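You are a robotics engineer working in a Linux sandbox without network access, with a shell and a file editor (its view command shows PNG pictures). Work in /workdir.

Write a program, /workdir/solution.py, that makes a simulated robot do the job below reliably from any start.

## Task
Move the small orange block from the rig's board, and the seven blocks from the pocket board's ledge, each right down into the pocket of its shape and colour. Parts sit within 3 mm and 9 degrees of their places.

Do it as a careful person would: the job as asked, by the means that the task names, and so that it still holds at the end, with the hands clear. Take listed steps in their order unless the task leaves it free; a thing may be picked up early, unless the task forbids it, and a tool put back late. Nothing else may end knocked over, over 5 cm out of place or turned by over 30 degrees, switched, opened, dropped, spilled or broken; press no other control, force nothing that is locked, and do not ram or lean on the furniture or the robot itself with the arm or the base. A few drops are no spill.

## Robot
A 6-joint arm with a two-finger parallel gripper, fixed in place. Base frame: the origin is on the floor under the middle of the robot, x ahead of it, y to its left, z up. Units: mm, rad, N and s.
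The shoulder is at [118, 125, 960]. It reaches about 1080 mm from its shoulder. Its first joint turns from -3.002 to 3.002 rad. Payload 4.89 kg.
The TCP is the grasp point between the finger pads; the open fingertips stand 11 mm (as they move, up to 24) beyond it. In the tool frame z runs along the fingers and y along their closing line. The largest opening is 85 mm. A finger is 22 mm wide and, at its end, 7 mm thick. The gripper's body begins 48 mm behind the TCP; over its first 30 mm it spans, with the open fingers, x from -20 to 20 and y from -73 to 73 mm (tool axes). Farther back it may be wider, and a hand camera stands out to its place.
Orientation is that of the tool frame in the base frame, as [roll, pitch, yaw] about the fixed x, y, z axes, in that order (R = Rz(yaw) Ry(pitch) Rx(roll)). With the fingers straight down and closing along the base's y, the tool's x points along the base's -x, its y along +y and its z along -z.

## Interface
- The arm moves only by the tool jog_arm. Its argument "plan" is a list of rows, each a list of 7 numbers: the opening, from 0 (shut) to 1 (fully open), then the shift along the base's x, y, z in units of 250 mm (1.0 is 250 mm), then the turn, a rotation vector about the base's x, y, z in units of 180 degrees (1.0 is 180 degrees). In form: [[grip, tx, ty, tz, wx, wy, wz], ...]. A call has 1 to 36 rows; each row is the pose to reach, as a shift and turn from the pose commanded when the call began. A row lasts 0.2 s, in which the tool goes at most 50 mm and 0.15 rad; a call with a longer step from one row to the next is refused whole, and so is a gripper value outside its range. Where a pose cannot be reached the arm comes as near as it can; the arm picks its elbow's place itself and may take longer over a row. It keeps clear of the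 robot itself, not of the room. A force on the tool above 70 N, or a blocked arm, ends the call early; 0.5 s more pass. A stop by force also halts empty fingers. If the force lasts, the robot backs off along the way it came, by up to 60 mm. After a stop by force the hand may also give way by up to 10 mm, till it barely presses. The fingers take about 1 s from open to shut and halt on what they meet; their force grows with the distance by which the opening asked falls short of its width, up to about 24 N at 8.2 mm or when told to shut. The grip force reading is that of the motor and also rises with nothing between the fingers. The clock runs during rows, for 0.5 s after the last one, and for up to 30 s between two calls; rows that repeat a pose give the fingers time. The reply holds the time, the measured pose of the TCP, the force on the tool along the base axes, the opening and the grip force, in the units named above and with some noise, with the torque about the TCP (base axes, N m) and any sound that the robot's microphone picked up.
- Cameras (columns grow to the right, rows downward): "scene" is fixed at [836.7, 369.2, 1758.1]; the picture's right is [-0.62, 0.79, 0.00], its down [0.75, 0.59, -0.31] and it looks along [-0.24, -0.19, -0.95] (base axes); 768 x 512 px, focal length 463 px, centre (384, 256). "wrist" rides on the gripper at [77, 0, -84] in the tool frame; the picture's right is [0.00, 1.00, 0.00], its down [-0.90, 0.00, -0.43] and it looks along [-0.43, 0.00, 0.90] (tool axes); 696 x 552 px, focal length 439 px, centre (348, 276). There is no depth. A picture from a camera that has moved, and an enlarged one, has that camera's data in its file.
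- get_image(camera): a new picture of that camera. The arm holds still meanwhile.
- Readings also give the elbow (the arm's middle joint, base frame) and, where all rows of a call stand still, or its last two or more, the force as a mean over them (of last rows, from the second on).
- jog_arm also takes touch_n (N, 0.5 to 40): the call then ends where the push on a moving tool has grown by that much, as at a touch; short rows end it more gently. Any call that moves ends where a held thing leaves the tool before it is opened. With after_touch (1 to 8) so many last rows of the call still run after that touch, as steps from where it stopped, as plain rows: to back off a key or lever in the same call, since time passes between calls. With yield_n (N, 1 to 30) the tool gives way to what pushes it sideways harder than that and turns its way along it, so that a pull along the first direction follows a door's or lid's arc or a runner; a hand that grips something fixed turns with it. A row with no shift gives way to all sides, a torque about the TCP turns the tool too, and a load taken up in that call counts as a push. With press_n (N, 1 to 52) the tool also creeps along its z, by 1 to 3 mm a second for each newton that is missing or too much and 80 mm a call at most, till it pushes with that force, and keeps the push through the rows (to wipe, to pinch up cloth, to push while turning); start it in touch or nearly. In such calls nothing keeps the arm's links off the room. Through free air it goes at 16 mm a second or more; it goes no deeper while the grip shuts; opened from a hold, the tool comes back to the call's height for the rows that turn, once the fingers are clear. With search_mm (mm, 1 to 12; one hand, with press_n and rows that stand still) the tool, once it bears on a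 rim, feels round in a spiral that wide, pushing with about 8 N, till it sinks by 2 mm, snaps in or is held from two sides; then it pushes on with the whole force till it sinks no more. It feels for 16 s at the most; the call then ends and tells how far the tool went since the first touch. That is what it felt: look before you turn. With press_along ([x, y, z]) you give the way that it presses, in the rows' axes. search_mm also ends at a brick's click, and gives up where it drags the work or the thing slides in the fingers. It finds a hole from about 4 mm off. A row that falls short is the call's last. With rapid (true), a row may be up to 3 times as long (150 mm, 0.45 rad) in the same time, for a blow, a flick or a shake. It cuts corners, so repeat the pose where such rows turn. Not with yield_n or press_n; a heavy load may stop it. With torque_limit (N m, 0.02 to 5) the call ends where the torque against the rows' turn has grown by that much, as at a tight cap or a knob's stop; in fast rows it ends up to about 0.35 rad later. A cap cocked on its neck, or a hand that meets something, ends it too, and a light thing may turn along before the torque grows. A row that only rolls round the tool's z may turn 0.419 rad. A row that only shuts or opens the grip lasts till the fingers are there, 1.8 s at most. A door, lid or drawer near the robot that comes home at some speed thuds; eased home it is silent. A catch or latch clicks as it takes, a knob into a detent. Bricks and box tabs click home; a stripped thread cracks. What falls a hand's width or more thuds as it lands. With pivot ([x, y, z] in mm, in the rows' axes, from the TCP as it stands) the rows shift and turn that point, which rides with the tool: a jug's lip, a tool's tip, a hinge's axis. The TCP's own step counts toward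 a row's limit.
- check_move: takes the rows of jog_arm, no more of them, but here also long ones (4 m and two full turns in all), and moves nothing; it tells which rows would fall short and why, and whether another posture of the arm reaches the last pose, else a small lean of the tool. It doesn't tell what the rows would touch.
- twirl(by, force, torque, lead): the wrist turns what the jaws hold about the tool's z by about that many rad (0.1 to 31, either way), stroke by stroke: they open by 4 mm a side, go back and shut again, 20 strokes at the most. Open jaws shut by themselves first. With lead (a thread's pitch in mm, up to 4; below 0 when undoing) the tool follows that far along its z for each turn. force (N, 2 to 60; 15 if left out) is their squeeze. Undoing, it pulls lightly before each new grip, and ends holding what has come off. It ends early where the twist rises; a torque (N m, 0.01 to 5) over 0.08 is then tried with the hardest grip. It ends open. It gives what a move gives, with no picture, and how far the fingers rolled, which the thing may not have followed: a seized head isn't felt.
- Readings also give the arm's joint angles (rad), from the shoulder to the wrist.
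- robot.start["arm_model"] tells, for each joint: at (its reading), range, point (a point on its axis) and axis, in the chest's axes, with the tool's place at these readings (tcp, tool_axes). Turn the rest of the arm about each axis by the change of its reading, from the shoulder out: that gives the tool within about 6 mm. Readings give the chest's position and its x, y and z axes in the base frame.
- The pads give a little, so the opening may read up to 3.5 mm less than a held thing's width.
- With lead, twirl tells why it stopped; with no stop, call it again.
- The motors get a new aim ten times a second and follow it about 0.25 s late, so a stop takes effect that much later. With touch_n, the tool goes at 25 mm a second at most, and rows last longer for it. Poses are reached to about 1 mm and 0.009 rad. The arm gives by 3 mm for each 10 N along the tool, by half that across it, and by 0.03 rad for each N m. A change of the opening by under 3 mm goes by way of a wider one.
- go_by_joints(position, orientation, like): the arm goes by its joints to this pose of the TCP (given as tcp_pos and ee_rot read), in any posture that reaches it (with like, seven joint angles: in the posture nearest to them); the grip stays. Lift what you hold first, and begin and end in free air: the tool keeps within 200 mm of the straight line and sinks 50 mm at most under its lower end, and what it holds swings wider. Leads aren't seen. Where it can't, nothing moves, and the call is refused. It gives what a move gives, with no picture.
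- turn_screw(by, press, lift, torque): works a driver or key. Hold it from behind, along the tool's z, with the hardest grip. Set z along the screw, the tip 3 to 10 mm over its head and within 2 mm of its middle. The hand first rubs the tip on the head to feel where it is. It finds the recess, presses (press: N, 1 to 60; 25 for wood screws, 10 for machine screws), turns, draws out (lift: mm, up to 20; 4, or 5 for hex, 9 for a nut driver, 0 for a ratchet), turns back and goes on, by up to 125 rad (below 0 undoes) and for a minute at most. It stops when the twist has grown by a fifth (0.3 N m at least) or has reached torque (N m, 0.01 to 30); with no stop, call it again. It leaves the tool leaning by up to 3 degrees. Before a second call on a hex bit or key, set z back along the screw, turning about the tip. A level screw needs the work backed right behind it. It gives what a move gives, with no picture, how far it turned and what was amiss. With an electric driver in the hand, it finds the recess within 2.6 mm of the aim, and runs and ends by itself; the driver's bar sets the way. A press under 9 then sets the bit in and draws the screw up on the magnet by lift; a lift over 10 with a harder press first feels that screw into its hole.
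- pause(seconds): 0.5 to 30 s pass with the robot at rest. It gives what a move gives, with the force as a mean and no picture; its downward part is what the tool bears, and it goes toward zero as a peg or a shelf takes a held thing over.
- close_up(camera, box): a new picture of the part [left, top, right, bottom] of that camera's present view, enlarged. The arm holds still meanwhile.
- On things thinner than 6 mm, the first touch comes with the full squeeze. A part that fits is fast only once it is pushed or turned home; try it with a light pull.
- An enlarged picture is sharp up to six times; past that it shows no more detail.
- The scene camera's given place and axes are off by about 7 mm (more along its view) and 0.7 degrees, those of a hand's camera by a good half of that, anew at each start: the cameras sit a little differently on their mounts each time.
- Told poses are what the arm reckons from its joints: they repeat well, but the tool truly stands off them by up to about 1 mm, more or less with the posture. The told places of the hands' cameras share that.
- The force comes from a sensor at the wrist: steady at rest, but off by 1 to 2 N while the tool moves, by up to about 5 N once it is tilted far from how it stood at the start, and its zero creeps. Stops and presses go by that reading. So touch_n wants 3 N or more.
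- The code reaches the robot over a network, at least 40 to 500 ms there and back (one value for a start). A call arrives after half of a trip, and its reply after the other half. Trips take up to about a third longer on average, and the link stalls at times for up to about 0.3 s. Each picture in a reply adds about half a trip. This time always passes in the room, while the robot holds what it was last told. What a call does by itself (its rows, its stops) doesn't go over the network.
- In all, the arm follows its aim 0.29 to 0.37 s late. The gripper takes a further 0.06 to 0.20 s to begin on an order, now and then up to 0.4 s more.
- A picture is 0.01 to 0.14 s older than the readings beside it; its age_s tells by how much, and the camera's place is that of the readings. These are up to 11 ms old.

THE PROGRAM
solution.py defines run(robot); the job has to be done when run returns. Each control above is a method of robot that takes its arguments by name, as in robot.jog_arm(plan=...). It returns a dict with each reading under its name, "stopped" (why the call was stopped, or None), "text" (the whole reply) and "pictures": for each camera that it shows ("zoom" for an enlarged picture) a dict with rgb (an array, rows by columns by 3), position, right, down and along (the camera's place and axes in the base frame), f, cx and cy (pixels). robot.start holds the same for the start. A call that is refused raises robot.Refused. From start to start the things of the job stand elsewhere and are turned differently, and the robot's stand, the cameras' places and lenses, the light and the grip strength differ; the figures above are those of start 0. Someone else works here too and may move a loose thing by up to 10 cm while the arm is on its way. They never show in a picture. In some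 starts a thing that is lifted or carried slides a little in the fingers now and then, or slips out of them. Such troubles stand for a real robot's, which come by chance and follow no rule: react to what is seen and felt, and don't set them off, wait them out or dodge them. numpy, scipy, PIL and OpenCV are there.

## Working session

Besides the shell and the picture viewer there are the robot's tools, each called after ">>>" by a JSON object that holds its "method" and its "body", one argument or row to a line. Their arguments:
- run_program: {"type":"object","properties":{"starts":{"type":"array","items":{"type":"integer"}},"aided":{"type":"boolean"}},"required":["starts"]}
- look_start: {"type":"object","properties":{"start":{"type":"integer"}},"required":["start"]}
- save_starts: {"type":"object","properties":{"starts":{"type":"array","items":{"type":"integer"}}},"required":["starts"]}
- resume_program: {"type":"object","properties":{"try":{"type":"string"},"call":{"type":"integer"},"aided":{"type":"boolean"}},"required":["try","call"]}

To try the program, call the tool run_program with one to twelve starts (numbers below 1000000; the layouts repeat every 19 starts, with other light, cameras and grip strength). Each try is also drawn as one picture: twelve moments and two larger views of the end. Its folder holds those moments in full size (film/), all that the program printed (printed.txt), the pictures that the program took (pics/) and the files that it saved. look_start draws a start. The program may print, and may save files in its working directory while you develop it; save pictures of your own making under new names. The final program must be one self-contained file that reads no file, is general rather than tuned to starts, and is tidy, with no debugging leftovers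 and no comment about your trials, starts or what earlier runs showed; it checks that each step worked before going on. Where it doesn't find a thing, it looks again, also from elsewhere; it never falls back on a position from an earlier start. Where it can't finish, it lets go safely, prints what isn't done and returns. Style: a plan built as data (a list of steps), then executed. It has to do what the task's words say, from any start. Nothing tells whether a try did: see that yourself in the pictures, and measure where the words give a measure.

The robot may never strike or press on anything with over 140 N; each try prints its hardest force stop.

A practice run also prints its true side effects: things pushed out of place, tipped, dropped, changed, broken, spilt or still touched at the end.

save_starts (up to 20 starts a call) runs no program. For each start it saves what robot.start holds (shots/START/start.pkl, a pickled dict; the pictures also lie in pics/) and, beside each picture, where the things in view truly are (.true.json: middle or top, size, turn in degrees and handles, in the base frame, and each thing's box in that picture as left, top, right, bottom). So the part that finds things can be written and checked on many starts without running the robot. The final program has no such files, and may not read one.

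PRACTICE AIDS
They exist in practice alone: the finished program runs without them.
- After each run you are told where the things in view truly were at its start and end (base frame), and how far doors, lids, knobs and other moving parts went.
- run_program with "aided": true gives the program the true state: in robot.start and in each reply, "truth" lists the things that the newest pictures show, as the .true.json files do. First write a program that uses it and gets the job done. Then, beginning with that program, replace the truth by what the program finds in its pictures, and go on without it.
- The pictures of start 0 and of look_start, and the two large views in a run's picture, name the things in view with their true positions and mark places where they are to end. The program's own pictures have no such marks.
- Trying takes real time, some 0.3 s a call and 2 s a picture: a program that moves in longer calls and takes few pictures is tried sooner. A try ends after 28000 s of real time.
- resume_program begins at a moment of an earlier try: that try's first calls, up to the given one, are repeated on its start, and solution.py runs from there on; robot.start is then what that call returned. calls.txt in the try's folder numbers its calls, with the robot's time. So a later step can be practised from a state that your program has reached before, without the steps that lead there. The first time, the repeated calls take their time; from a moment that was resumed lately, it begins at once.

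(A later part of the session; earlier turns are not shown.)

```bash
cd /workdir && cat src/d_blocks.py src/e_kin.py src/f_world.py
```

```text
# ---------------------------------------------------------------- blocks in pictures

OPPONENTS = np.array([[1, -1, 0], [0, 1, -1], [1 / 3, 1 / 3, 1 / 3]], np.float32)
CONTRAST = OPPONENTS * np.array([[1.2], [0.8], [1.0]], np.float32)


def tint_distance(tints, stretch):
    a, b = np.array(stretch, np.float32)
    part = np.clip((tints - a) @ (b - a) / np.sum((b - a) ** 2), 0, 1)
    return np.linalg.norm(tints - a - part[..., None] * (b - a), axis=-1)


def surroundings(image, scale):
    """The median over 80 mm round each pixel."""
    small = cv2.resize(image, None, fx=0.4 / scale, fy=0.4 / scale, interpolation=cv2.INTER_AREA)
    levels = np.pad(np.clip((small - small.min()) * 60, 0, 255).astype(np.uint8), 16, "reflect")
    return cv2.resize(cv2.medianBlur(levels, 33)[16:-16, 16:-16] / np.float32(60) + small.min(), image.shape[::-1])


def colour_votes(log, wood, scale):
    """For each block a map from -1 (not its colour) to 1 (its colour); scale is in pixels a millimetre."""
    tints = (log - wood) @ OPPONENTS[:2].T
    distances = np.array([tint_distance(tints, shape.tint or PLAIN_TINT) for shape in SHAPES])
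    votes = {}
    for i, shape in enumerate(SHAPES):
        others = np.minimum(np.delete(distances, i, 0).min(0), 0.45)
        votes[shape.name] = np.tanh((others - distances[i]) / 0.1)
    blue, warmth = log[..., 2], tints[..., 1]
    brighter, colder = blue - surroundings(blue, scale), surroundings(warmth, scale) - warmth
    pale = np.maximum(np.tanh((brighter - 0.13) / 0.1), 0.45 * np.tanh(np.minimum(colder - 0.15, brighter + 0.3) / 0.06))
    pale = np.minimum(pale, np.tanh((-0.12 - warmth) / 0.05))
    votes["white"] = np.minimum(votes["white"], np.maximum(pale, -0.15))
    return votes


def colour_spots(view, wood, z):
    """Block-sized patches of each block's colour as (pixel, area in square mm), for things near the height z."""
    scale = view.scale(view.at_height(view.centre, z))
    votes = colour_votes(cv2.GaussianBlur(view.log, (0, 0), 1.0), wood, scale)
    free = np.ones(view.log.shape[:2], np.uint8)
    for finger in view.fingers:
        cv2.fillConvexPoly(free, cv2.convexHull(view.project(finger.corners).astype(np.int32)), 0)
    free = cv2.erode(free, np.ones((9, 9)))
    disc = cv2.getStructuringElement(cv2.MORPH_ELLIPSE, (int(6 * scale) | 1,) * 2)
    spots = {}
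    for name, vote in votes.items():
        _, _, stats, middles = cv2.connectedComponentsWithStats(
            cv2.morphologyEx((vote > 0.46) * free, cv2.MORPH_OPEN, disc))
        areas = [s[cv2.CC_STAT_AREA] / view.scale(view.at_height(m, z)) ** 2 for s, m in zip(stats, middles)]
        spots[name] = [(m, a) for m, a in zip(middles[1:], areas[1:]) if 90 < a < 2600]
    return spots


class Evidence:
    """What one picture says about one block near a point. The solids may hide parts of it."""

    SCALE, SIZE = 2.0, 192

    def __init__(self, view, shape, near, wood, solids=()):
        self.view, self.shape = view, shape
        self.scale = view.scale(near)
        self.zoom = self.SCALE / self.scale
        self.origin = view.project(near) - self.SIZE / 2 / self.zoom
        grid = self.origin + np.dstack(np.meshgrid(*[np.arange(self.SIZE)] * 2)) / self.zoom
        log = sample(cv2.GaussianBlur(view.log, (0, 0), max(0.6, 0.35 * self.scale)), grid)
        front = view.eye + view.ray(grid[::2, ::2]) * (np.linalg.norm(near - view.eye) - 17)
        self.solids = [s for s in [*solids, *view.fingers]
                       if s.hides(view.eye, front[::4, ::4]).any() or s.gaps(near) < 30]
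        hidden = sum((s.hides(view.eye, front) for s in self.solids), np.zeros(front.shape[:2]))
        seen = (view.shows(grid) & (np.kron(hidden, np.ones((2, 2))) == 0)).astype(np.float32)
        votes = colour_votes(log, wood, self.SCALE)
        other = np.max([vote for name, vote in votes.items() if name != shape.name], 0)
        self.vote = np.maximum(votes[shape.name], np.where(other > 0, -0.3, -1)).astype(np.float32) * seen
        lines, field = self.lines(log) * seen[..., None], self.field(self.vote)
        self.maps = {blur: np.dstack([cv2.GaussianBlur(lines, (0, 0), blur * self.SCALE) * 2.5 * blur * self.SCALE,
                                      field]).astype(np.float32) for blur in (2.2, 1.0, 0.5)}
        self.sharp = cv2.GaussianBlur(view.log @ CONTRAST.T, (0, 0), max(0.7, 0.18 * self.scale))
        self.coarse, self.fine = shape.edges(4.0), shape.edges(2.0)

    @staticmethod
    def lines(log):
        """Thin edges, each as its strength (up to 1) times the unit vector of its doubled direction."""
        image = log @ CONTRAST.T
        gx, gy = [cv2.Sobel(image, cv2.CV_32F, *d) / 8 for d in ((1, 0), (0, 1))]
        doubled = np.dstack([np.sum(gx * gx - gy * gy, -1), np.sum(2 * gx * gy, -1)])
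        strength = np.linalg.norm(doubled, axis=-1)
        way = np.arctan2(doubled[..., 1], doubled[..., 0]) / 2
        grid, step = np.dstack(np.meshgrid(*map(np.arange, strength.shape))), np.dstack([np.cos(way), np.sin(way)])
        crest = (strength >= sample(strength, grid + step)) & (strength > sample(strength, grid - step))
        return doubled * (crest / (strength + 0.018 ** 2))[..., None]

    @staticmethod
    def field(vote):
        """A vector field whose flow out of any outline is the sum of the votes inside it."""
        vote = cv2.GaussianBlur(vote, (0, 0), 1.5)
        return np.dstack([np.cumsum(vote, 1) - vote / 2, np.cumsum(vote, 0) - vote / 2]) / 2

    def middle(self):
        """The pixel in the middle of the nearest patch of the block's colour."""
        grid = np.dstack(np.meshgrid(*[np.arange(self.SIZE)] * 2))
        middle = np.full(2, self.SIZE / 2)
        for radius in (30, 24, 24):
            weight = np.maximum(self.vote, 0) * (np.linalg.norm(grid - middle, axis=-1) < radius * self.SCALE) + 1e-9
            middle = np.tensordot(weight, grid, 2) / weight.sum()
        return self.origin + middle / self.zoom

    def scores(self, R, p, blur):
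        """How well each of many poses explains the picture's edges and colours."""
        middles, vectors, left, right, sharp = self.coarse
        view, camera = self.view, self.view.T[:3, :3]
        facing = np.einsum("hij,hi->hj", R, view.eye - p) @ self.shape.normals.T > self.shape.offsets
        outline = facing[:, left].astype(np.float32) - facing[:, right]
        shown = (outline != 0) | (facing[:, left] & sharp)
        M = (camera.T @ R).astype(np.float32)
        Y = M @ middles.T.astype(np.float32) + ((p - view.eye) @ camera).astype(np.float32)[..., None]
        D = M @ vectors.T.astype(np.float32)
        xy, f = Y[:, :2] / Y[:, 2:], np.float32(view.f * self.zoom)
        dx, dy = ((D[:, :2] - xy * D[:, 2:]) * f / Y[:, 2:]).transpose(1, 0, 2)
        pixels = xy.transpose(0, 2, 1) * f + ((view.centre - self.origin) * self.zoom).astype(np.float32)
        cos2, sin2, flow_x, flow_y = sample(self.maps[blur], pixels).transpose(2, 0, 1)
        length = np.hypot(dx, dy) + 1e-6
        on_edge = np.minimum(((dy * dy - dx * dx) * cos2 - 2 * dx * dy * sin2) / length, length) - 0.25 * length
        inside = -np.sum(outline * (flow_x * dy - flow_y * dx), 1)
        return np.sum(shown * on_edge, 1) / (150 * self.SCALE) + inside / (800 * self.SCALE ** 2)

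    def contour(self, T):
        """Points on the block's visible edges, bevels allowed for: points, ways along, lengths, on the outline."""
        middles, vectors, left, right, sharp = self.fine
        shape, eye = self.shape, apply(inv(T), self.view.eye)
        facing = shape.normals @ eye > shape.offsets
        a, b = shape.normals[left], shape.normals[right]
        outline = facing[left] != facing[right]
        bevel_shown = np.sum((a + b) * (eye - middles), 1) > 0
        to_left = np.where(outline, facing[left] != bevel_shown, 0.5)[:, None]
        points = middles - BEVEL * (vectors[:, 2:] == 0) * (to_left * b + (1 - to_left) * a)
        keep = (outline | (facing[left] & sharp)) & self.view.shows(self.view.project(apply(T, points)), 8)
        for solid in self.solids:
            keep &= ~solid.hides(self.view.eye, apply(T, points) + UP * 0.7)
        return points[keep], vectors[keep], outline[keep]

    def measure(self, T, reach):
        """The picture's edges next to the contour: points, pixels, normals in mm a pixel, weights, lengths."""
        points, vectors, outline = self.contour(T)
        if len(points) == 0:
            return np.zeros((0, 3)), np.zeros((0, 2)), np.zeros((0, 2)), np.zeros(0), np.zeros(0)
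        uv = self.view.project(apply(T, points))
        along = (self.view.project(apply(T, points + vectors)) - uv) / self.scale
        across = unit(along)[:, ::-1] * (1, -1)
        offsets = np.arange(-reach - 0.3, reach + 0.31, 0.1)
        probe = uv[:, None] + offsets[:, None] * across[:, None] * self.scale
        profile = sum(sample(self.sharp, probe + k * self.scale * along[:, None]) for k in (-0.4, -0.2, 0, 0.2, 0.4))
        step = np.linalg.norm(profile[:, 6:] - profile[:, :-6], axis=-1) / 5
        offsets = offsets[3:-3]
        crest = np.pad((step[:, 1:-1] >= step[:, :-2]) & (step[:, 1:-1] >= step[:, 2:]), ((0, 0), (1, 1)))
        best = (crest * np.sqrt(step) * np.exp(-0.5 * (offsets / reach) ** 2)).argmax(1)
        offset, strength = peaks(step * (np.abs(np.arange(len(offsets)) - best[:, None]) <= 1), offsets)
        weight = crest.any(1) * strength ** 2 / (strength ** 2 + 0.04 ** 2)
        lengths = np.linalg.norm(along, axis=1) * np.where(outline, 1, 0.5)
        return points, uv + offset[:, None] * across * self.scale, across / self.scale, weight, lengths


class Prior:
    """An expected pose, and how far off it may be along (mm) and about (rad) the given axes."""

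    def __init__(self, T, spread, axes=np.eye(3)):
        both = np.kron(np.eye(2), axes)
        self.T, self.root, self.stiffness = T, both * spread, both / np.square(spread) @ both.T

    def offsets(self, R, p):
        return np.concatenate([p - self.T[:3, 3], rotvec(R @ self.T[:3, :3].T)], -1)


def refine(evidence, T, prior=None):
    """Moves the pose onto the pictures' edges. Gives it with the share of its edges that were found."""
    prior = prior or Prior(T, [20, 20, 20, 0.5, 0.5, 0.5])
    for reach in (2.0, 1.4, 1.0, 0.8):
        found = [e.measure(T, reach) for e in evidence]
        weight, lengths = [np.concatenate([f[k] for f in found]) for k in (3, 4)]

        def errors(T):
            return np.concatenate([np.sum((e.view.project(apply(T, f[0])) - f[1]) * f[2], 1)
                                   for e, f in zip(evidence, found)])

        for _ in range(3):
            error = errors(T)
            J = np.column_stack([(errors(nudged(T, d)) - error) / 1e-4 for d in np.eye(6) * 1e-4])
            w = weight * lengths / (1 + (error / (0.25 * reach)) ** 2)
            pull = prior.stiffness @ prior.offsets(T[:3, :3], T[:3, 3])
            T = nudged(T, -np.linalg.solve(J.T @ (J * w[:, None]) + prior.stiffness, J.T @ (w * error) + pull))
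    return T, np.sum(weight * lengths * np.exp(-(errors(T) / 0.45) ** 4)) / max(lengths.sum(), 60 * len(evidence))


def all_turns(shape):
    """Turns of a block: standing, lying on each side, and a coarser net of all the rest."""
    def net(axes, step):
        spins = Rotation.from_rotvec(np.outer(np.arange(0, 2 * np.pi / shape.symmetry, deg(step)), UP)).as_matrix()
        return [turn(unit(np.cross(UP, axis)) * angle(UP, axis)) @ spin for axis in axes for spin in spins]

    height = (np.arange(90) + 0.5) / 90
    around = np.arange(90) * np.pi * (3 - np.sqrt(5))
    axes = np.column_stack([np.sqrt(1 - height ** 2) * np.cos(around), np.sqrt(1 - height ** 2) * np.sin(around), height])
    sides = shape.normals[:max(1, len(shape.outline) // shape.symmetry)]
    lying = [turn(UP * yaw) @ np.array([UP, np.cross(UP, n), -n]) for n in sides for yaw in deg(np.arange(0, 360, 10))]
    return np.array(net([UP], 5) * 6 + lying + net(axes, 15))


def crossing(evidence, near):
    """Where the lines of sight to the block's colour meet, drawn a little toward the point near."""
    A, b = np.eye(3) * 0.004, near * 0.004
    for e in evidence:
        ray = e.view.ray(e.middle())
        across = np.eye(3) - np.outer(ray, ray)
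        A, b = A + across, b + across @ e.view.eye
    return np.linalg.solve(A, b)


Fit = namedtuple("Fit", "T score share")


def search(evidence, R, p, sizes, prior=None):
    """Improves many poses by random steps of these sizes, then refines the best."""
    random = np.random.default_rng(0)
    shape = evidence[0].shape

    def scores(R, p, blur):
        total = np.concatenate([sum(e.scores(R[i:i + 2000], p[i:i + 2000], blur) for e in evidence)
                                for i in range(0, len(p), 2000)]) / len(evidence)
        if prior:
            off = prior.offsets(R, p)
            total -= 0.01 * np.sum(off @ prior.stiffness * off, 1)
        return total

    def distinct(R, p, score, count):
        marks = (R @ shape.corners.T + p[..., None]).transpose(0, 2, 1) @ PROBES.T
        marks, kept = marks.max(1), []
        for i in np.argsort(-score)[:40 * count]:
            if len(kept) < count and (not kept or np.abs(marks[kept] - marks[i]).max(1).min() > 2.0):
                kept.append(i)
        return R[kept], p[kept]

    score = scores(R, p, 2.2)
    for k, size in enumerate(sizes):
        R, p = distinct(R, p, score, max(8, 60 >> (k // 2)))
        count = 1500 // len(p)
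        steps = random.normal(size=(len(p), count, 6)) * size * random.random((len(p), count, 2)).repeat(3, 2)
        steps = steps @ prior.root.T / 12 if prior else steps / (1, 1, 1, 14, 14, 14)
        steps[:, 0] = 0
        turns = Rotation.from_rotvec(steps[..., 3:].reshape(-1, 3)).as_matrix()
        R, p = turns @ R.repeat(count, 0), (p[:, None] + steps[..., :3]).reshape(-1, 3)
        score = scores(R, p, 2.2 if size > 2.5 else 1.0)
        best = score.reshape(-1, count).argmax(1) + np.arange(0, len(p), count)
        R, p, score = R[best], p[best], score[best]
    fits = [refine(evidence, pose(*start), prior) for start in zip(*distinct(R, p, score, 6))]
    score = scores(np.array([T[:3, :3] for T, _ in fits]), np.array([T[:3, 3] for T, _ in fits]), 0.5)
    best = np.argmax(score + [share for _, share in fits])
    return Fit(fits[best][0], score[best], fits[best][1])


PROBES = unit([(x, y, z) for x in (-1, 0, 1) for y in (-1, 0, 1) for z in (-1, 0, 1) if x or y or z])


def fit_block(evidence, near):
    """The pose of a block that may stand, lean or lie anywhere close to the point near."""
    R = np.tile(all_turns(evidence[0].shape), (2, 1, 1))
    starts = np.array([crossing(evidence, near), near])
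    p = starts[(np.arange(len(R)) >= len(R) / 2) * 1] + np.random.default_rng(0).normal(size=(len(R), 3)) * 1.5
    return search(evidence, R, p, (6, 5, 4, 3, 2.5, 2, 1.5, 1))


def fit_expected(evidence, prior):
    """The pose of a block that should be about where the prior has it."""
    steps = np.random.default_rng(0).normal(size=(1500, 6)) @ prior.root.T * np.linspace(0, 1.5, 1500)[:, None]
    R = Rotation.from_rotvec(steps[:, 3:]).as_matrix() @ prior.T[:3, :3]
    return search(evidence, R, prior.T[:3, 3] + steps[:, :3], (5, 3, 2, 1), prior)


# ---------------------------------------------------------------- the arm's geometry

CAMERA = np.array([76.8, 0.0, -84.4])
FULL_OPENING, PAD = 85.0, 11.0


def hand_turn(azimuth, pitch=0.0):
    """Fingers down with the camera toward azimuth; a positive pitch raises the camera."""
    c, s = np.cos(azimuth), np.sin(azimuth)
    return np.array([[c, s, 0], [s, -c, 0], [0, 0, -1.0]]) @ turn([0, pitch, 0])


def looking_at(target, reach, azimuth, pitch, off):
    """The hand's pose in which the camera has the target at this reach, at the angle off from the tool's axis."""
    R = hand_turn(azimuth, pitch)
    return pose(R, target - R @ (CAMERA + reach * np.array([-np.sin(off), 0, np.cos(off)])))


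def tip_reach(opening):
    """How far the fingertips stand beyond the TCP; they swing on parallel links."""
    return np.sqrt(57.5 ** 2 - (opening / 2 - 5.5) ** 2) - 33.0


def finger_boxes(opening):
    """The fingers as (x0, x1, y0, y1, z0, z1) in the tool's frame."""
    tip, y = tip_reach(opening), opening / 2
    parts = ((PAD, 7, 8, 0), (PAD, 13.5, 47, 8), (13.5, 27, 62, 47))
    return [(-x, x, *sorted((side * y, side * (y + thick))), tip - back, tip - front)
            for x, thick, back, front in parts for side in (1, -1)]


def finger_solids(T, opening):
    return [Solid("finger", T, rectangle(*box[:4]), *box[4:]) for box in finger_boxes(opening)]


@lru_cache(None)
def hand_balls(opening):
    """Balls that cover the edges of the hand with a margin: middles in the tool's frame, and radii."""
    def wires(box, spacing):
        corners = np.array([(x, y, z) for x in box[:2] for y in box[2:4] for z in box[4:]], float)
        return np.vstack([corners] + [pieces(corners[i], corners[i | bit], spacing)[0]
                                      for i in range(8) for bit in (1, 2, 4) if not i & bit])

    links = min(73, opening / 2 + 35)
    body = [(-20, 20, -links, links, -62, -45), (-20, 20, -73, 73, -95, -62),
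            (-56, -31, -17, 17, -132, -88), (38, 100, -15, 15, -135, -88)]
    groups = [(wires(box, 4.0), 1.8) for box in finger_boxes(opening)] + [(wires(box, 12.0), 6.0) for box in body]
    groups += [(np.vstack([level(arc(38, 0, 340, 18), z) for z in range(-75, -200, -30)]), 8.0)]
    return np.vstack([g[0] for g in groups]), np.concatenate([np.full(len(p), r) for p, r in groups])


class Kinematics:
    """The arm in its elbow-up posture. The roll is the last joint's angle."""

    def __init__(self, start):
        model = start["arm_model"]
        points, axes = np.array(model["point"], float), np.array(model["axis"], float)
        self.base = start["chest position"] + points[0]
        self.links = sum(np.linalg.norm(np.cross(points[b] - points[a], axes[1])) for a, b in ((1, 3), (3, 4)))
        self.offset = (points[5] - points[0]) @ axes[1]
        self.neck = np.linalg.norm(np.cross(points[6] - points[5], axes[6]))
        self.length = (model["tcp"] - points[5]) @ axes[6]
        self.roll_limit = np.abs(model["range"][6]).min()

    def wrist(self, p, z):
        """The wrist's centre, the arm plane's normal and the axis of the last joint but one."""
        centre = p - self.length * z
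        x, y, _ = centre - self.base
        swing = np.arctan2(y, x) - np.arcsin(min(1.0, self.offset / np.hypot(x, y)))
        side = np.array([-np.sin(swing), np.cos(swing), 0.0])
        return centre, side, unit(np.cross(z, side))

    def roll(self, T):
        axis = self.wrist(T[:3, 3], T[:3, 2])[2]
        return np.arctan2(axis @ T[:3, 1], -axis @ T[:3, 0])

    def with_roll(self, p, z, roll):
        x = turn(z * roll) @ -self.wrist(p, z)[2]
        return pose(np.column_stack([x, np.cross(z, x), z]), p)

    def joints_at_wrist(self, T):
        """The middles of the three housings at the wrist."""
        centre, side, axis = self.wrist(T[:3, 3], T[:3, 2])
        return np.array([centre, centre - self.neck * axis, centre - self.neck * axis - self.offset * side])

    def reaches(self, T, spare=12.0, spare_roll=0.1):
        side = self.wrist(T[:3, 3], T[:3, 2])[1]
        stretch = np.linalg.norm(self.joints_at_wrist(T)[2] - self.base)
        return (250 < stretch < self.links - spare and abs(side @ T[:3, 2]) < 0.88
                and abs(self.roll(T)) < self.roll_limit - spare_roll)

    def leg(self, A, B, step):
        """Poses on the straight way from A to B that keep the last joint in its range; B is the last."""
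        first, last = [np.r_[T[:3, 3], T[:3, 2], self.roll(T)] for T in (A, B)]
        count = int(np.ceil(max(distance(A, B) / step, abs(last[6] - first[6]) / 0.14, 1)))
        while True:
            poses = [self.with_roll(x[:3], unit(x[3:6]), x[6]) for x in np.linspace(first, last, count + 1)]
            turned = max(np.arccos(min(1, (np.sum(a[:3, :3] * b[:3, :3]) - 1) / 2)) for a, b in zip(poses, poses[1:]))
            if turned < 0.14:
                return poses[1:]
            count = int(count * turned / 0.14) + 1

    def inward(self, p):
        """The azimuth from the point p to the robot."""
        return np.arctan2(self.base[1] - p[1], self.base[0] - p[0])


# ---------------------------------------------------------------- what stands on the bench

def bench_parts(board):
    """The pocket board and the fittings round it."""
    def box(name, x0, x1, y0, y1, high, low=TABLE_Z - 40):
        return Solid(name, board, rectangle(x0, x1, y0, y1), low, high)

    def tray(x0, x1, y0, y1):
        walls = [(x0, x0 + 4, y0, y1), (x1 - 4, x1, y0, y1), (x0, x1, y0, y0 + 4), (x0, x1, y1 - 4, y1)]
        return [box("tray", x0, x1, y0, y1, TABLE_Z + 2)] + [box("wall", *wall, 11) for wall in walls]

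    return [box("table", -900, 900, -345, 500, TABLE_Z), box("ledge", -276, 108, -104, -52, LEDGE_Z),
            box("board", -112, 112, -52, 52, 0), *tray(-204, -130, -36, 73), *tray(-281, -207, -36, 73),
            box("scale", 125, 292, -32, 190, 3), box("goods", -560, -410, -110, 10, 8),
            box("console", -800, -540, 30, 230, 75), box("gauges", 350, 640, -50, 10, 25)]


def rig_parts(corner):
    """The inspection rig, from the front right corner of its board's top."""
    def box(name, x0, x1, y0, y1, high, low=0.0):
        return Solid(name, corner, rectangle(x0, x1, y0, y1), low, high)

    sideways = corner @ pose(np.array([[0, 0, 1], [1, 0, 0], [0, 1, 0.0]]))
    return [box("rig", -360, 0, 0, 290, 0, -5), box("plinth", -335, -113, 7, 277, 0, TABLE_Z - RIG_Z),
            box("plate", -191, -47, 97, 187, 12), box("loom", -99, -23, 132, 277, 32),
            box("light box", -360, -193, 17, 287, 27),
            Solid("chute", sideways, [(4, 0), (11, 0), (67, 57), (60, 66), (2, 4)], -200, -115),
            box("mast", -460, -338, 57, 287, 427), box("boom", -400, -238, 57, 247, 427, 302)]


FLOORS = ("rig", "scale", "board", "ledge", "tray", "table")
Lead = namedtuple("Lead", "doubt point")


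class World:
    """The fittings, the poses of the measured blocks, leads to the others, and the hand's poses in failed picks."""

    def __init__(self, board, corner):
        self.board, self.corner = board, inv(board) @ corner
        self.poses, self.leads, self.misses = {}, {shape: [] for shape in SHAPES}, []

    @property
    def fittings(self):
        return bench_parts(self.board) + rig_parts(self.board @ self.corner)

    def solids(self, but=None):
        return self.fittings + [shape.solid(T) for shape, T in self.poses.items() if shape is not but]

    def obstacles(self, but=None):
        guesses = [Solid("guess", pose(None, leads[0].point), arc(21, 0, 315, 8), -14, 16)
                   for shape, leads in self.leads.items()
                   if leads and leads[0].doubt < 1.5 and shape is not but and shape not in self.poses]
        return Obstacles(self.solids(but) + guesses)

    def lose(self, shape, point):
        """Forgets a block's pose; the search for it will begin at this point."""
        self.poses.pop(shape, None)
        self.leads[shape].insert(0, Lead(0.0, point))

    def landing(self, line):
        """Where a line, given as a point for each height, first meets a block's middle, and on what."""
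        floors = [s for s in self.fittings if s.name in FLOORS]
        for floor in sorted(floors, key=lambda s: -s.high[2]):
            point = line(floor.high[2] + HEIGHT / 2)
            if floor.gaps(point - UP * HEIGHT / 2) < 3:
                return point, floor.name
        return point, None

    def bears(self, shape, T):
        """Whether a block could rest at T: it touches something and is not sunk into a floor."""
        wires, solids = apply(T, shape.wires), self.solids(shape)
        over_board = any(s.name == "board" and s.gaps(T[:3, 3] - UP * 16) < 0 for s in solids)
        floors = Obstacles([s for s in solids if s.name in FLOORS and not (over_board and s.name in ("board", "ledge"))])
        return floors.room(wires, 0.0) > -3.5 and Obstacles(solids).room(wires, 0.0) < 3

    def under(self, point):
        return self.landing(partial(level, point))[0]

    def is_upside_down(self, T):
        """A block that lies is taken to have toppled off the ledge, its top pointing away from it."""
        return T[:3, 2] @ (2 * UP - self.board[:3, 1]) < 0

    def seat_error(self, shape, T):
        """How far a block at T is from its seat: sideways, upward (mm) and in tilt (rad)."""
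        off = T[:3, 3] - (self.board @ shape.seat)[:3, 3]
        return np.linalg.norm(off[:2]), off[2], tilt(T)

    def is_seated(self, shape):
        return shape in self.poses and np.all(np.abs(self.seat_error(shape, self.poses[shape])) < (2.5, 1.6, deg(5)))
```

```bash
cd /workdir && cat src/g_grasp.py src/h_arm.py
```

```text
# ---------------------------------------------------------------- grasps and ways

Grasp = namedtuple("Grasp", "T width cost")
Stance = namedtuple("Stance", "T opening outside cost")
Move = namedtuple("Move", "shape start grasp pick lifted goal cost")
MOST_TILT, MOST_ROLL, BACK_OFF = deg(62), deg(36), 36.0
PICK_PLAYS, POCKET_PLAYS, TABLE_PLAYS = (9, 6, 4, 2.5), (5, 3.5, 2.5), (8, 5, 3)


@lru_cache(None)
def side_grasps(shape, into_pocket):
    """Poses of the hand, in the block's frame, that pinch its sides from the upper end."""
    if into_pocket:
        choices = list(product((0, 10, 20, 30, 35, 40), (12, 10.5, 9, 7.5, 6), (0, 2, 4)))
    else:
        choices = list(product((0, 20, 40, 48, 55, 62), (8, 12, 16), (-12, -10, -8, -6, -3, 0, 3, 6)))
    grasps = []
    for direction, cost in shape.pinches.items():
        across = np.array([np.cos(deg(direction)), np.sin(deg(direction)), 0])
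        sideways = np.cross(across, UP)
        depth, side = level(shape.outline) @ across, level(shape.outline) @ sideways
        faces = [side[np.abs(depth - end) < 0.3] for end in (depth.min(), depth.max())]
        first, last = max(f.min() for f in faces), min(f.max() for f in faces)
        middle, width = (across * (depth.min() + depth.max()) + sideways * (first + last)) / 2, np.ptp(depth)
        beside, under = np.meshgrid(np.linspace(-0.5, 0.5, 9) * np.clip(last - first, 0, 2 * PAD - 1), np.arange(0.5, 27))
        for pitch, low, ahead in choices:
            c, s = np.cos(deg(pitch)), np.sin(deg(pitch))
            covered = ((np.abs((beside - ahead) * c - (under - low) * s) < PAD)
                       & ((beside - ahead) * s + (under - low) * c < 0))
            length, breadth = covered.sum(0).max(), covered.any(0).mean()
            if length < 6 or breadth < 0.3 or ahead and not pitch or into_pocket and low + PAD * s > 12.8:
                continue
            price = (cost + 3 * max(0, 14 - length) + 15 * (1 - breadth) + 0.3 * abs(ahead)
                     + (0.5 if into_pocket else 0.1) * pitch)
            for sign, way in product((1, -1), (1, -1) if pitch else (1,)):
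                R = np.column_stack([-sign * sideways, sign * across, -UP]) @ turn([0, way * deg(pitch), 0])
                tip = middle + UP * (HEIGHT / 2 - low) - way * sign * ahead * sideways
                grasps.append(Grasp(pose(R, tip - R[:, 2] * tip_reach(width)), width, price))
    return grasps


@lru_cache(None)
def end_grasps():
    """Poses of the hand, in the block's frame, that pinch its two ends."""
    turns = [np.column_stack([np.cross(sign * UP, z), sign * UP, z])
             for z in level(arc(1, 0, 350, 36)) for sign in (1, -1)]
    return [Grasp(pose(R, R[:, 2] * (beyond - tip_reach(HEIGHT))), HEIGHT, 10 - 2 * beyond)
            for R in turns for beyond in (5, 1, -3)]


class Planner:
    """Chooses grasps, views and ways that are in reach and keep clear of everything but one block."""

    def __init__(self, arm, world, shape=None):
        self.arm, self.kinematics, self.world, self.shape = arm, arm.kinematics, world, shape
        self.obstacles = world.obstacles(shape)

    def room(self, T, opening, load=None):
        """The gap round the hand at T, and round the block if that is held at the pose load."""
        if not self.kinematics.reaches(T):
            return -np.inf
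        points, radii = hand_balls(round(opening))
        gap = min(self.obstacles.room(apply(T, points), radii),
                  self.obstacles.room(self.kinematics.joints_at_wrist(T), 62.0))
        return gap if load is None else min(gap, self.obstacles.room(apply(T @ load, self.shape.wires), 0.0))

    def way_out(self, T, opening, load=None):
        """A pose straight away from T, to which the hand gets without touching anything."""
        def load_room(T):
            return np.inf if load is None else self.obstacles.room(apply(T @ load, self.shape.wires), 0.0)

        ways, sunk = [-T[:3, 2], unit(UP - T[:3, 2]), UP], load_room(T)
        for way in ways if load is None else ways[::-1]:
            if all(self.room(shifted(T, way * d), opening) > 0
                   and load_room(shifted(T, way * d)) > min(d / 4 - 7, sunk + d / 2)
                   for d in np.linspace(BACK_OFF, 0, 6, endpoint=False)):
                return shifted(T, way * BACK_OFF)

    def stance(self, T, width, plays):
        """The opening at which the hand comes to T or leaves it; plays are the gaps to try, the best first."""
        if self.room(T, width) > 0:
            for rank, play in enumerate(plays):
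                room = self.room(T, width + 2 * play)
                outside = self.way_out(T, width + 2 * play) if room > 0 else None
                if outside is not None:
                    return Stance(T, width + 2 * play, outside, 4 * rank + 3 * max(0, 3 - room))

    def best_move(self, T, grasps, goals, plays):
        """The cheapest move of the block at T; goals(grasp) gives the block's possible goals with their costs."""
        options = []
        for start in (T, T @ END_OVER_END):
            hands = start @ np.array([grasp.T for grasp in grasps])
            lean, roll = np.arccos(np.clip(-hands[:, 2, 2], -1, 1)), np.abs(np.arcsin(hands[:, 2, 1].clip(-1, 1)))
            missed = sum((np.linalg.norm(hands[:, :3, 3] - miss[:3, 3], axis=1) < 12)
                         & (np.sum(hands[:, :3, :3] * miss[:3, :3], (1, 2)) > 2.85) for miss in self.world.misses)
            costs = 25 * lean ** 2 + 40 * roll + 15 * missed + 60 * self.world.is_upside_down(start)
            options += [(grasps[i].cost + costs[i], start, grasps[i])
                        for i in np.flatnonzero((lean < MOST_TILT) & (roll < MOST_ROLL))]
        best, least = None, np.inf
        for cost, start, grasp in sorted(options, key=lambda option: option[0]):
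            if cost >= least:
                break
            hand = start @ grasp.T
            pick = self.stance(hand, grasp.width, PICK_PLAYS)
            lifted = self.way_out(hand, grasp.width, inv(grasp.T)) if pick else None
            if lifted is None:
                continue
            roll = self.kinematics.roll(hand)
            cost += pick.cost + 0.5 * abs(roll)
            for extra, goal in sorted(((extra + abs(self.kinematics.roll(goal @ grasp.T) - roll), goal)
                                       for extra, goal in goals(grasp)), key=lambda option: option[0]):
                if cost + extra >= least:
                    break
                place = self.stance(goal @ grasp.T, grasp.width, plays)
                if place and cost + extra + place.cost < least and self.kinematics.reaches(shifted(place.T, UP * 45)):
                    least = cost + extra + place.cost
                    best = Move(self.shape, start, grasp, pick, lifted, goal, least)
        return best

    def into_pocket(self, T):
        seat = self.world.board @ self.shape.seat
        seats, above = [(0, seat @ twin) for twin in self.shape.twins], shifted(seat, UP * (POCKET_DEPTH + 3))
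        free = min(self.obstacles.room(apply(above, self.shape.wires), 2.0), self.obstacles.room(above[None, :3, 3], 14.0))
        if tilt(T) < deg(50) and free > 0:
            return self.best_move(T, side_grasps(self.shape, True), lambda grasp: seats, POCKET_PLAYS)

    def free_places(self, near):
        """The nearest points on the open table that are well away from the other blocks."""
        grid = apply(self.world.board, [(x, y, TABLE_Z) for x in range(-200, 161, 40) for y in (-170, -210, -250)])
        room = np.array([self.obstacles.room(point[None] + UP * 22, 0.0, 22.0) for point in grid])
        others = [T[:3, 3] for shape, T in self.world.poses.items() if shape is not self.shape]
        crowd = sum(np.maximum(0, 110 - np.linalg.norm(grid - point, axis=1)) for point in others)
        return grid[np.argsort(np.linalg.norm(grid - near, axis=1) + 5 * crowd + 100 * (22 - room))[:2]]

    def stands_free(self, T):
        return tilt(T) < 0.1 and np.linalg.norm(level(self.free_places(T[:3, 3])[0] - T[:3, 3])) < 15

    def on_table(self, rests, near):
        """Goals for best_move that put the block on the table in one of these turns."""
        places = self.free_places(near)

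        def goals(grasp):
            found = []
            for R in rests:
                hand = R @ grasp.T[:3, :3]
                if -hand[2, 2] > np.cos(MOST_TILT + 0.01) and abs(hand[2, 1]) < np.sin(MOST_ROLL):
                    found += [(25 * angle(hand[:, 2], -UP) ** 2 + 5 * k,
                               pose(turn(UP * yaw) @ R, place - UP * self.shape.bottom(pose(R))))
                              for k, place in enumerate(places) for yaw in deg(np.arange(0, 360, 45))]
            return [(cost + 60 * self.world.is_upside_down(goal), goal) for cost, goal in found]
        return goals

    def stand_up(self, T):
        return self.best_move(T, side_grasps(self.shape, False), self.on_table([np.eye(3)], T[:3, 3]), TABLE_PLAYS)

    def roll_over(self, T):
        """Lays a block on the open table, on a side from which it can be stood up."""
        sides, rests = self.shape.normals[:-2], []
        for side in sides[::max(1, len(sides) // 6)]:
            R = np.array([UP, np.cross(UP, side), -side])
            lying = pose(R, self.free_places(T[:3, 3])[0] - UP * self.shape.bottom(pose(R)))
            if any(self.stand_up(nudged(lying, [0, 0, 0, 0, 0, yaw])) for yaw in (0, np.pi / 2)):
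                rests += [turn([lean, 0, 0]) @ R for lean in deg([0, -20, 20])]
        return self.best_move(T, end_grasps(), self.on_table(rests, T[:3, 3]), TABLE_PLAYS)

    def resting_place(self, T, load):
        """Where a block that is held badly can be left: standing if the hand can do that, else as it is."""
        grasp = Grasp(inv(load), self.arm.holding, 0)
        for rests in ([np.eye(3)], [(T @ load)[:3, :3]]):
            goals = self.on_table(rests, T[:3, 3])(grasp)
            for _, goal in sorted(goals, key=lambda g: g[0] + np.linalg.norm(rotvec(g[1][:3, :3] @ (T @ load)[:3, :3].T))):
                if self.stance(goal @ grasp.T, grasp.width, TABLE_PLAYS):
                    return goal
        raise Trouble("there is no place to leave it")

    def views(self, target, reach, count, swing=0.0):
        """Poses of the hand that show the target well, from directions far apart."""
        solids = [s for s in self.world.solids(self.shape) if s.gaps(target) > 0]
        marks, inward = target + 9 * PROBES + UP * 3, self.kinematics.inward(target)
        options = []
        for azimuth, pitch, off in product(range(-150, 151, 30), (0, -10, -20, -30, 15, 30), (28, 14)):
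            T = looking_at(target, reach, inward + deg(azimuth) + swing, deg(pitch), deg(off))
            ray = unit(target - apply(T, CAMERA))
            if self.kinematics.reaches(T, 20):
                hidden = np.any([s.hides(target - reach * ray, marks) for s in solids], 0).mean()
                cost = 0.1 * abs(abs(azimuth) - 30 * (count > 1)) + 0.3 * abs(pitch) + 0.4 * abs(off - pitch - 28)
                options.append((cost + 0.3 * (28 - off) + 60 * hidden, T, ray))
        chosen = []
        for _, T, ray in sorted(options, key=lambda option: option[0]):
            if all(angle(ray, other) > deg(24) for _, other in chosen) and self.room(T, FULL_OPENING) >= 12:
                chosen.append((T, ray))
                if len(chosen) == count:
                    break
        roll = self.kinematics.roll
        return sorted((T for T, _ in chosen), key=lambda T: abs(roll(T) - roll(self.arm.aim)))

    def way_to(self, goal, load=None):
        """Poses to pass on the way from where the hand is to the goal."""
        start, opening = self.arm.aim, self.arm.opening
        ends = [(T, min(10, self.room(T, opening, load)) - 1) for T in (start, goal)]

        def slack(stops):
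            least = np.inf
            for a, b in zip([start] + stops, stops + [goal]):
                for T in self.kinematics.leg(a, b, 12.0)[:-1]:
                    need = min([10] + [room for end, room in ends if distance(T, end) < 40])
                    least = min(least, self.room(T, opening, load) - need)
                    if least < -8:
                        return least
            return least

        top = max(start[2, 3], goal[2, 3])
        home = pose(hand_turn(self.kinematics.inward(self.world.board[:3, 3])), apply(self.world.board, (0, -100, 150)))
        routes = [[]] if abs(start[2, 3] - goal[2, 3]) < 15 or load is None else []
        for lift in (0, 20, 45, 80, 130):
            routes.append([shifted(T, UP * (top + lift - T[2, 3])) for T in (start, goal) if top + lift > T[2, 3] + 1])
            routes.append([shifted(T, -T[:3, 2] * (lift + 20)) for T in (start, goal)])
            routes.append([routes[-1][0], shifted(home, UP * lift), routes[-1][1]] if lift > 40 else routes[-1][:1])
        best, most = None, -8
        for stops in routes:
            spare = slack(stops)
            if spare > most:
                best, most = stops, spare
            if most >= 0:
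                break
        if best is None:
            raise Trouble("there is no free way for the hand")
        return best + [goal]

    def go(self, goal, load=None):
        for T in self.way_to(goal, load):
            self.arm.move(T, 45.0 if load is None else 30.0)


# ---------------------------------------------------------------- moving and taking pictures

class Arm:
    """The robot's calls. Poses are in the frame in which the hand camera's place is told."""

    def __init__(self, robot):
        self.robot, self.reading = robot, robot.start
        self.kinematics = Kinematics(robot.start)
        self.opening = min(FULL_OPENING, robot.start["width"])
        self.mount, self.bias, self.holding = np.eye(4), np.zeros(3), None
        self.aim = self.T

    @property
    def T(self):
        return pose(Rotation.from_euler("xyz", self.reading["ee_rot"]).as_matrix(), self.reading["tcp_pos"] + self.bias)

    @property
    def width(self):
        return self.reading["width"]

    @property
    def holds(self):
        """Whether the fingers still stand on the block that they gripped."""
        return self.holding is not None and self.width > self.opening + 1.5

    def send(self, poses, **options):
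        """Runs one row for each pose; tells whether the call ran to its end."""
        rows = [[self.opening / FULL_OPENING, *(T[:3, 3] - self.aim[:3, 3]) / 250,
                 *rotvec(T[:3, :3] @ self.aim[:3, :3].T) / np.pi] for T in poses]
        try:
            self.reading = self.robot.jog_arm(plan=np.array(rows).tolist(), **options)
        except self.robot.Refused as refusal:
            raise Trouble(f"a move was refused: {refusal}")
        if self.reading["stopped"]: print("      stop:", self.reading["stopped"], self.reading["width"], self.reading.get("sound"))  # dev
        self.aim = self.T if self.reading["stopped"] else poses[-1]
        if self.holding and not self.holds:
            raise Trouble("the block left the fingers")
        return not self.reading["stopped"]

    def move(self, goal, step=45.0):
        """A straight move through free air."""
        path = self.kinematics.leg(self.aim, goal, step) + [goal]
        for first in range(0, len(path), 36):
            if not self.send(path[first:first + 36]):
                raise Trouble("a move was stopped: " + self.reading["stopped"])
        if distance(self.T, goal) > 6:
            raise Trouble("the hand did not get where it was sent")

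    def creep(self, shift, touch, step):
        """A slow shift that ends at a touch of so many newtons; tells whether it touched."""
        count = int(np.clip(np.ceil(np.linalg.norm(shift) / step), 1, 35))
        path = [shifted(self.aim, shift * k / count) for k in range(1, count + 1)]
        return not self.send(path + path[-1:], touch_n=touch)

    def grip(self, opening):
        self.holding, self.opening = None, float(np.clip(opening, 0, FULL_OPENING))
        self.send([self.aim] * 2)

    def picture(self, target=None, zoom=3.0):
        """A picture from the hand's camera; with a target, an enlarged one round that point."""
        if target is None:
            picture = self.robot.get_image(camera="wrist")["pictures"]["wrist"]
        else:
            whole = View(self.robot.start["pictures"]["wrist"])
            camera = self.T @ self.lens @ self.mount
            half = whole.size / 2 / zoom
            middle = np.clip(whole.project(target, camera), half, whole.size - half)
            box = np.round(np.r_[middle - half, middle + half]).astype(int).tolist()
            picture = self.robot.close_up(camera="wrist", box=box)["pictures"]["zoom"]
        view = View(picture, self.mount)
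        change = view.told[:3, 3] - apply(self.T, CAMERA)
        self.bias, self.aim = self.bias + change, shifted(self.aim, change)
        view.fingers = finger_solids(self.T, max(self.width, self.holding or 0) + 0.6)
        return view

    @property
    def lens(self):
        start = self.robot.start
        hand = Rotation.from_euler("xyz", start["ee_rot"]).as_matrix()
        return pose(hand.T @ View(start["pictures"]["wrist"]).told[:3, :3], CAMERA)
```

```bash
cd /workdir && cat src/i_scout.py; cat dev/sum.sh; cat dev/sub.py
```

```text
# ---------------------------------------------------------------- finding things

CALIBRATION_VIEWS = [(0, 0, -60), (0, 0, 60), (70, -24, 0), (70, 18, 0), (-70, 18, 0), (-70, -24, 0)]
NEAR_PLACES = [(130, -150, TABLE_Z), (-50, -160, TABLE_Z), (-230, -150, TABLE_Z)]
FAR_PLACES = [(-200, 0, 0), (-90, 130, RIG_Z), (40, 130, TABLE_Z), (40, -20, 0), (230, -40, 0), (260, -220, TABLE_Z),
              (60, -230, TABLE_Z), (-140, -230, TABLE_Z), (-350, -200, TABLE_Z)]
SEARCH_STAGES = [([], 0.0), (NEAR_PLACES, 0.25), (FAR_PLACES, -0.6), (NEAR_PLACES + FAR_PLACES, 1.0)]


def convincing(fit):
    """Whether a fit is good enough to say that a block was found."""
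    return fit.score > 0.25 and fit.share > 0.66


def plausible(fit):
    """Whether a fit is good enough to say that a block is where it was expected."""
    return fit.share + 0.2 * fit.score > 0.47


class Scout:
    """Finds the board, the rig and the blocks, and keeps the world up to date."""

    def __init__(self, arm):
        self.arm, self.world, self.wood, self.checked = arm, None, None, False

    def planner(self, shape=None):
        return Planner(self.arm, self.world, shape)

    def find_board(self):
        picture = self.arm.robot.start["pictures"]["scene"]
        for swing in (-0.4, 0.8, None):
            view = View(picture)
            likeness, board = search_board(view, (700, 780, 860))
            if likeness > 0.7:
                self.world = World(board, rig_corner(view, board @ pose(None, (-50, 90, RIG_Z)))[1])
                return
            if swing:
                pivot = pose(None, self.arm.kinematics.base)
                self.arm.move(pivot @ flat_pose(0, 0, 0, swing) @ inv(pivot) @ self.arm.aim)
                picture = self.arm.robot.get_image(camera="scene")["pictures"]["scene"]
        raise Trouble("the pocket board was not found")

    def calibrate(self):
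        """Measures the board's pose and the hand camera's mount from the pockets' rims."""
        arm, world = self.arm, self.world
        inward = arm.kinematics.inward(world.board[:3, 3])
        arm.grip(FULL_OPENING)
        self.planner().go(looking_at(world.board[:3, 3], 270, inward, deg(-8), deg(18)))
        view = arm.picture()
        likeness, board = max((match_board(view, nudged(world.board, [0, 0, dz, 0, 0, yaw]), 340, 220, 2.0)
                               for dz in range(-45, 46, 5) for yaw in deg([-3, -1.5, 0, 1.5, 3])), key=lambda f: f[0])
        if likeness < 0.5:
            raise Trouble("the hand's camera does not show the pocket board")
        world.board, sightings = board, []
        for swing in (0, 25):
            for azimuth, pitch, along in CALIBRATION_VIEWS:
                T = looking_at(apply(board, (along, 0, 0)), 235, inward + deg(azimuth + swing), deg(pitch), deg(20))
                if self.planner().room(T, FULL_OPENING) >= 12:
                    self.planner().go(T)
                    view = arm.picture()
                    edges = trace_rims(view, match_board(view, board, 280, 160, 1.0)[1])
                    sightings += [(view, edges)] if edges else []
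            if len(sightings) >= 5:
                mount, board, error = calibrate(sightings, board)
                print("   cal", len(sightings), arm.mount @ mount[:, 3], board[:3, 3], np.degrees(yaw_of(board)), error)  # dev
                if error < 0.35:
                    arm.mount, world.board = mount, board
                    for view, _ in sightings:
                        view.T = view.told @ mount
                    self.wood = np.median([wood_colour(view, board) for view, _ in sightings], 0)
                    return
        raise Trouble("the pocket board could not be measured")

    def glance(self, place, reach=310, swing=0.0):
        """A wide picture of a place given in the board's frame; its spots become leads."""
        point = apply(self.world.board, place)
        for T in self.planner().views(point, reach, 1, swing):
            self.planner().go(T)
            view = self.arm.picture()
            self.note(view, point[2] + HEIGHT / 2)
            return view

    def survey(self):
        for place in NEAR_PLACES:
            self.glance(place)

    def find_rig(self):
        world = self.world
        for swing in (0.0, 0.5, -0.5):
            view = self.glance(apply(world.corner, (-35, 35, 0)), 260, swing)
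            contrast, corner = rig_corner(view, world.board @ world.corner) if view else (0, None)
            if contrast > 0.4 and distance(corner, world.board @ world.corner) < 15:
                print("   rig", contrast, world.corner[:3, 3], (inv(world.board) @ corner)[:3, 3])  # dev
                world.corner = inv(world.board) @ corner
                return
        print("The rig's place is known from the scene camera only.")

    def note(self, view, z):
        """Turns the patches of the blocks' colours into leads."""
        world = self.world
        for shape, spots in zip(SHAPES, colour_spots(view, self.wood, z).values()):
            for pixel, area in spots if shape.tint or shape not in world.poses else []:
                point, floor = world.landing(partial(view.at_height, pixel))
                x, y, _ = apply(inv(world.board), point)
                odd = {"table": 0, "ledge": 0, "board": 0.5, "rig": 2 * (shape.name != "orange" or x < -200)}
                doubt = (abs(np.log(area / 650)) + odd.get(floor, 2) + 1.5 * (floor == "table" and y > -20)
                         + max(0, abs(x + 50) - 300) / 50 + 0.3 * (not view.shows(pixel, 40)))
                leads = world.leads[shape]
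                same = [lead for lead in leads if np.linalg.norm(lead.point - point) < 25]
                if floor and doubt < 4:
                    best = min(same + [Lead(doubt, point)], key=lambda lead: lead.doubt)
                    leads[:] = sorted([lead for lead in leads if not any(lead is s for s in same)] + [best],
                                      key=lambda lead: lead.doubt)

    def evidence(self, view, shape, near):
        return Evidence(view, shape, near, self.wood, self.world.solids(shape))

    def study(self, shape, point, swing):
        """Looks at a point from two sides and measures the blocks round it; tells whether the shape is one."""
        def close(place, reach=85):
            return np.linalg.norm(place - point) < reach

        world, shots = self.world, []
        for T in self.planner(shape).views(point, 180, 2, swing):
            self.planner().go(T)
            shots.append((self.arm.picture(), self.arm.picture(point, 2.5)))
        if len(shots) < 2:
            world.leads[shape] = [lead for lead in world.leads[shape] if not close(lead.point, 25)]
            return False
        for leads in world.leads.values():
            leads[:] = [lead for lead in leads if not close(lead.point, 60)]
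        for wide, _ in shots:
            self.note(wide, point[2])
        for other in [s for s in SHAPES if s is not shape and not world.is_seated(s)]:
            places = [lead.point for lead in world.leads[other][:1] if close(lead.point) and lead.doubt < 1.5]
            if other in world.poses and close(world.poses[other][:3, 3]):
                last = world.poses.pop(other)[:3, 3]
                if not self.measure(other, places + [last], shots) and not places:
                    world.lose(other, last)
            else:
                self.measure(other, places, shots)
        places = [lead.point for lead in world.leads[shape] if close(lead.point)]
        world.leads[shape] = [lead for lead in world.leads[shape] if not close(lead.point)]
        return self.measure(shape, sorted(places[:3], key=lambda p: np.linalg.norm(p - point)) + [point], shots)

    def measure(self, shape, places, shots):
        """Fits a block at one place after another in pairs of wide and enlarged pictures, until it is found."""
        world = self.world
        for near in [p for i, p in enumerate(places) if all(np.linalg.norm(p - q) > 8 for q in places[:i])]:
            views = [zoom if zoom.shows(zoom.project(near), 24 * zoom.scale(near)) else wide for wide, zoom in shots]
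            fit = fit_block([self.evidence(view, shape, near) for view in views], near)
            print(f"   fit {shape.name} {apply(inv(world.board), fit.T[:3, 3]).round(1)} tilt {np.degrees(tilt(fit.T)):.0f} score {fit.score:.2f} share {fit.share:.2f}", "" if convincing(fit) else "NO", "" if world.bears(shape, fit.T) else "UNBORNE")  # dev
            dump("fit", shape, views, near, self.wood, world, fit)  # dev
            if convincing(fit) and world.bears(shape, fit.T):
                world.poses[shape], world.leads[shape] = fit.T, []
                return True
        return False

    def locate(self, shape):
        """The block's pose from fresh pictures. Where it is not found, the search goes further afield."""
        world = self.world
        self.arm.grip(FULL_OPENING)
        if shape in world.poses:
            world.lose(shape, world.poses[shape][:3, 3])
        for stage, (places, swing) in enumerate(SEARCH_STAGES):
            for place in places:
                self.glance(place, swing=swing)
                if shape.tint and world.leads[shape] and world.leads[shape][0].doubt < 0.5:
                    break
            for _ in range(4):
                if world.leads[shape] and world.leads[shape][0].doubt < 1.5 + stage:
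                    if self.study(shape, world.leads[shape][0].point, swing):
                        return world.poses[shape]
        raise Trouble("it was not found")

    def glimpse(self, shape, T):
        """The evidence in one enlarged picture, taken from where the hand is, of a block expected at T."""
        return [self.evidence(self.arm.picture(T[:3, 3], 2.5), shape, T[:3, 3])]

    def check_pocket(self, shape, evidence):
        """Measures a block that should be in its pocket."""
        seat = self.world.board @ shape.seat
        fit = fit_expected(evidence, Prior(seat, [0.4, 0.4, 3, 0.03, 0.03, 0.03]))
        self.world.poses[shape] = fit.T
        print("      seat", shape.name, np.round(self.world.seat_error(shape, fit.T), 2), f"score {fit.score:.2f} share {fit.share:.2f}")  # dev
        if not plausible(fit):
            self.world.lose(shape, seat[:3, 3])

    def check_pockets(self):
        """Looks once more, from two sides, at all the blocks that were seated."""
        self.arm.grip(FULL_OPENING)
        for side in (-1, 1):
            shapes = [shape for shape in SHAPES if side * shape.seat[0, 3] > 0 and self.world.is_seated(shape)]
            point, views = apply(self.world.board, (56 * side, 0, 5)), []
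            for T in self.planner().views(point, 210, 2) if shapes else []:
                self.planner().go(T)
                views.append(self.arm.picture(point, 2.0))
            for shape in shapes if views else []:
                seat = (self.world.board @ shape.seat)[:3, 3]
                self.check_pocket(shape, [self.evidence(view, shape, seat) for view in views])
        self.checked = True
#!/bin/bash
for d in "$@"; do echo "== $d"; grep -E "^(The |Could not|RESULT|Traceback|Not |DROP|TRUTH)|stop:|RIM| NO|UNBORNE" $d/log.txt | grep -v "changed by as much" | cut -c1-170 | uniq -c; done
def sub(p,*pairs):
    s=open(p).read()
    for a,b in pairs:
        assert a in s,(p,a)
        s=s.replace(a,b)
    open(p,'w').write(s)
def between(p,a,b,new):
    s=open(p).read(); i=s.index(a); j=s.index(b,i) if b else len(s)
    open(p,'w').write(s[:i]+new+s[j:])
```

```bash
cd /workdir && cat solution.py; ls runs | tail -20; grep -h "RIM" runs/013*/log.txt
```

```text
import numpy as np
def run(robot):
    s=robot.start; g=(s['width']-10)/85
    print(s['tcp_pos'], s['force'], s['ee_rot'])
    r=robot.jog_arm(plan=[[g,0,0,0,0,0,0]]*3, press_n=8, search_mm=2.5, press_along=[0,0,-1])
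    print(np.round(np.array(r['tcp_pos'])-s['tcp_pos'],2), r['force'], r['ee_rot'], r['time_s']-s['time_s'], r['stopped']); print(r['text'][:420])
    r=robot.jog_arm(plan=[[g+20/85,0,0,0,0,0,0]]*2)
    print(np.round(np.array(r['tcp_pos'])-s['tcp_pos'],2), r['force'])
    r=robot.jog_arm(plan=[[g+20/85,0,0,.1,0,0,0]]*2)
    r=robot.get_image(camera='wrist')
    print([(t['name'],t['centre'],t.get('tilt')) for t in r['truth'] if 'red ob' in t['name'] or 'orange' in t['name']])
011_start7
012_start1
012_start2
012_start3
012_start4
012_start6
012_start7
013_start21
013_start24
013_start27
013_start28
013_start29
013_start30
013_start32
013_start35
013_start36
013_start37
014_start27
015_start35
016_start35
      down off [ 0.05 -0.11  0.  ] end [-0.28 -0.28 12.09] [-0.5, -0.2, 0.8] RIM
      down off [0.18 0.15 0.  ] end [ 0.95  0.68 12.44] [0.4, 0.3, 1.1] RIM
      down off [-0.43 -0.28  0.  ] end [ 1.07  0.88 12.9 ] [0.1, 0.5, 0.5] RIM
      down off [-0.14 -0.41  0.  ] end [ 0.64 -0.69  9.77] [-0.3, 0.5, 0.9] RIM
      down off [ 0.55 -0.11  0.  ] end [ 0.75 -0.29  9.63] [-0.3, 0.1, 0.5] RIM
      down off [ 0.41 -0.21  0.  ] end [-0.37  0.06 10.05] [-0.9, -0.4, 1.1] RIM
      down off [ 0.14 -0.62  0.  ] end [-0.04 -0.68 10.62] [-0.5, 0.5, -0.5] RIM
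      down off [0.41 0.34 0.  ] end [-0.11  0.36 10.22] [-0.1, -0.2, 0.0] RIM
      down off [-0.26  0.6   0.  ] end [-0.11  0.31 12.42] [-0.5, -1.5, -0.5] RIM
      down off [0.44 0.11 0.  ] end [ 0.76 -0.71 10.01] [-0.3, 0.4, 0.2] RIM
      down off [-0.14  0.05  0.  ] end [ 0.05 -0.05 10.  ] [-0.8, 0.3, 0.2] RIM
      down off [-0.65  0.75  0.  ] end [-0.53 -0.36 10.47] [0.1, -0.2, -0.2] RIM
      down off [0.3 0.2 0. ] end [ 0.78 -0.04 10.57] [0.2, 0.3, 0.5] RIM
```

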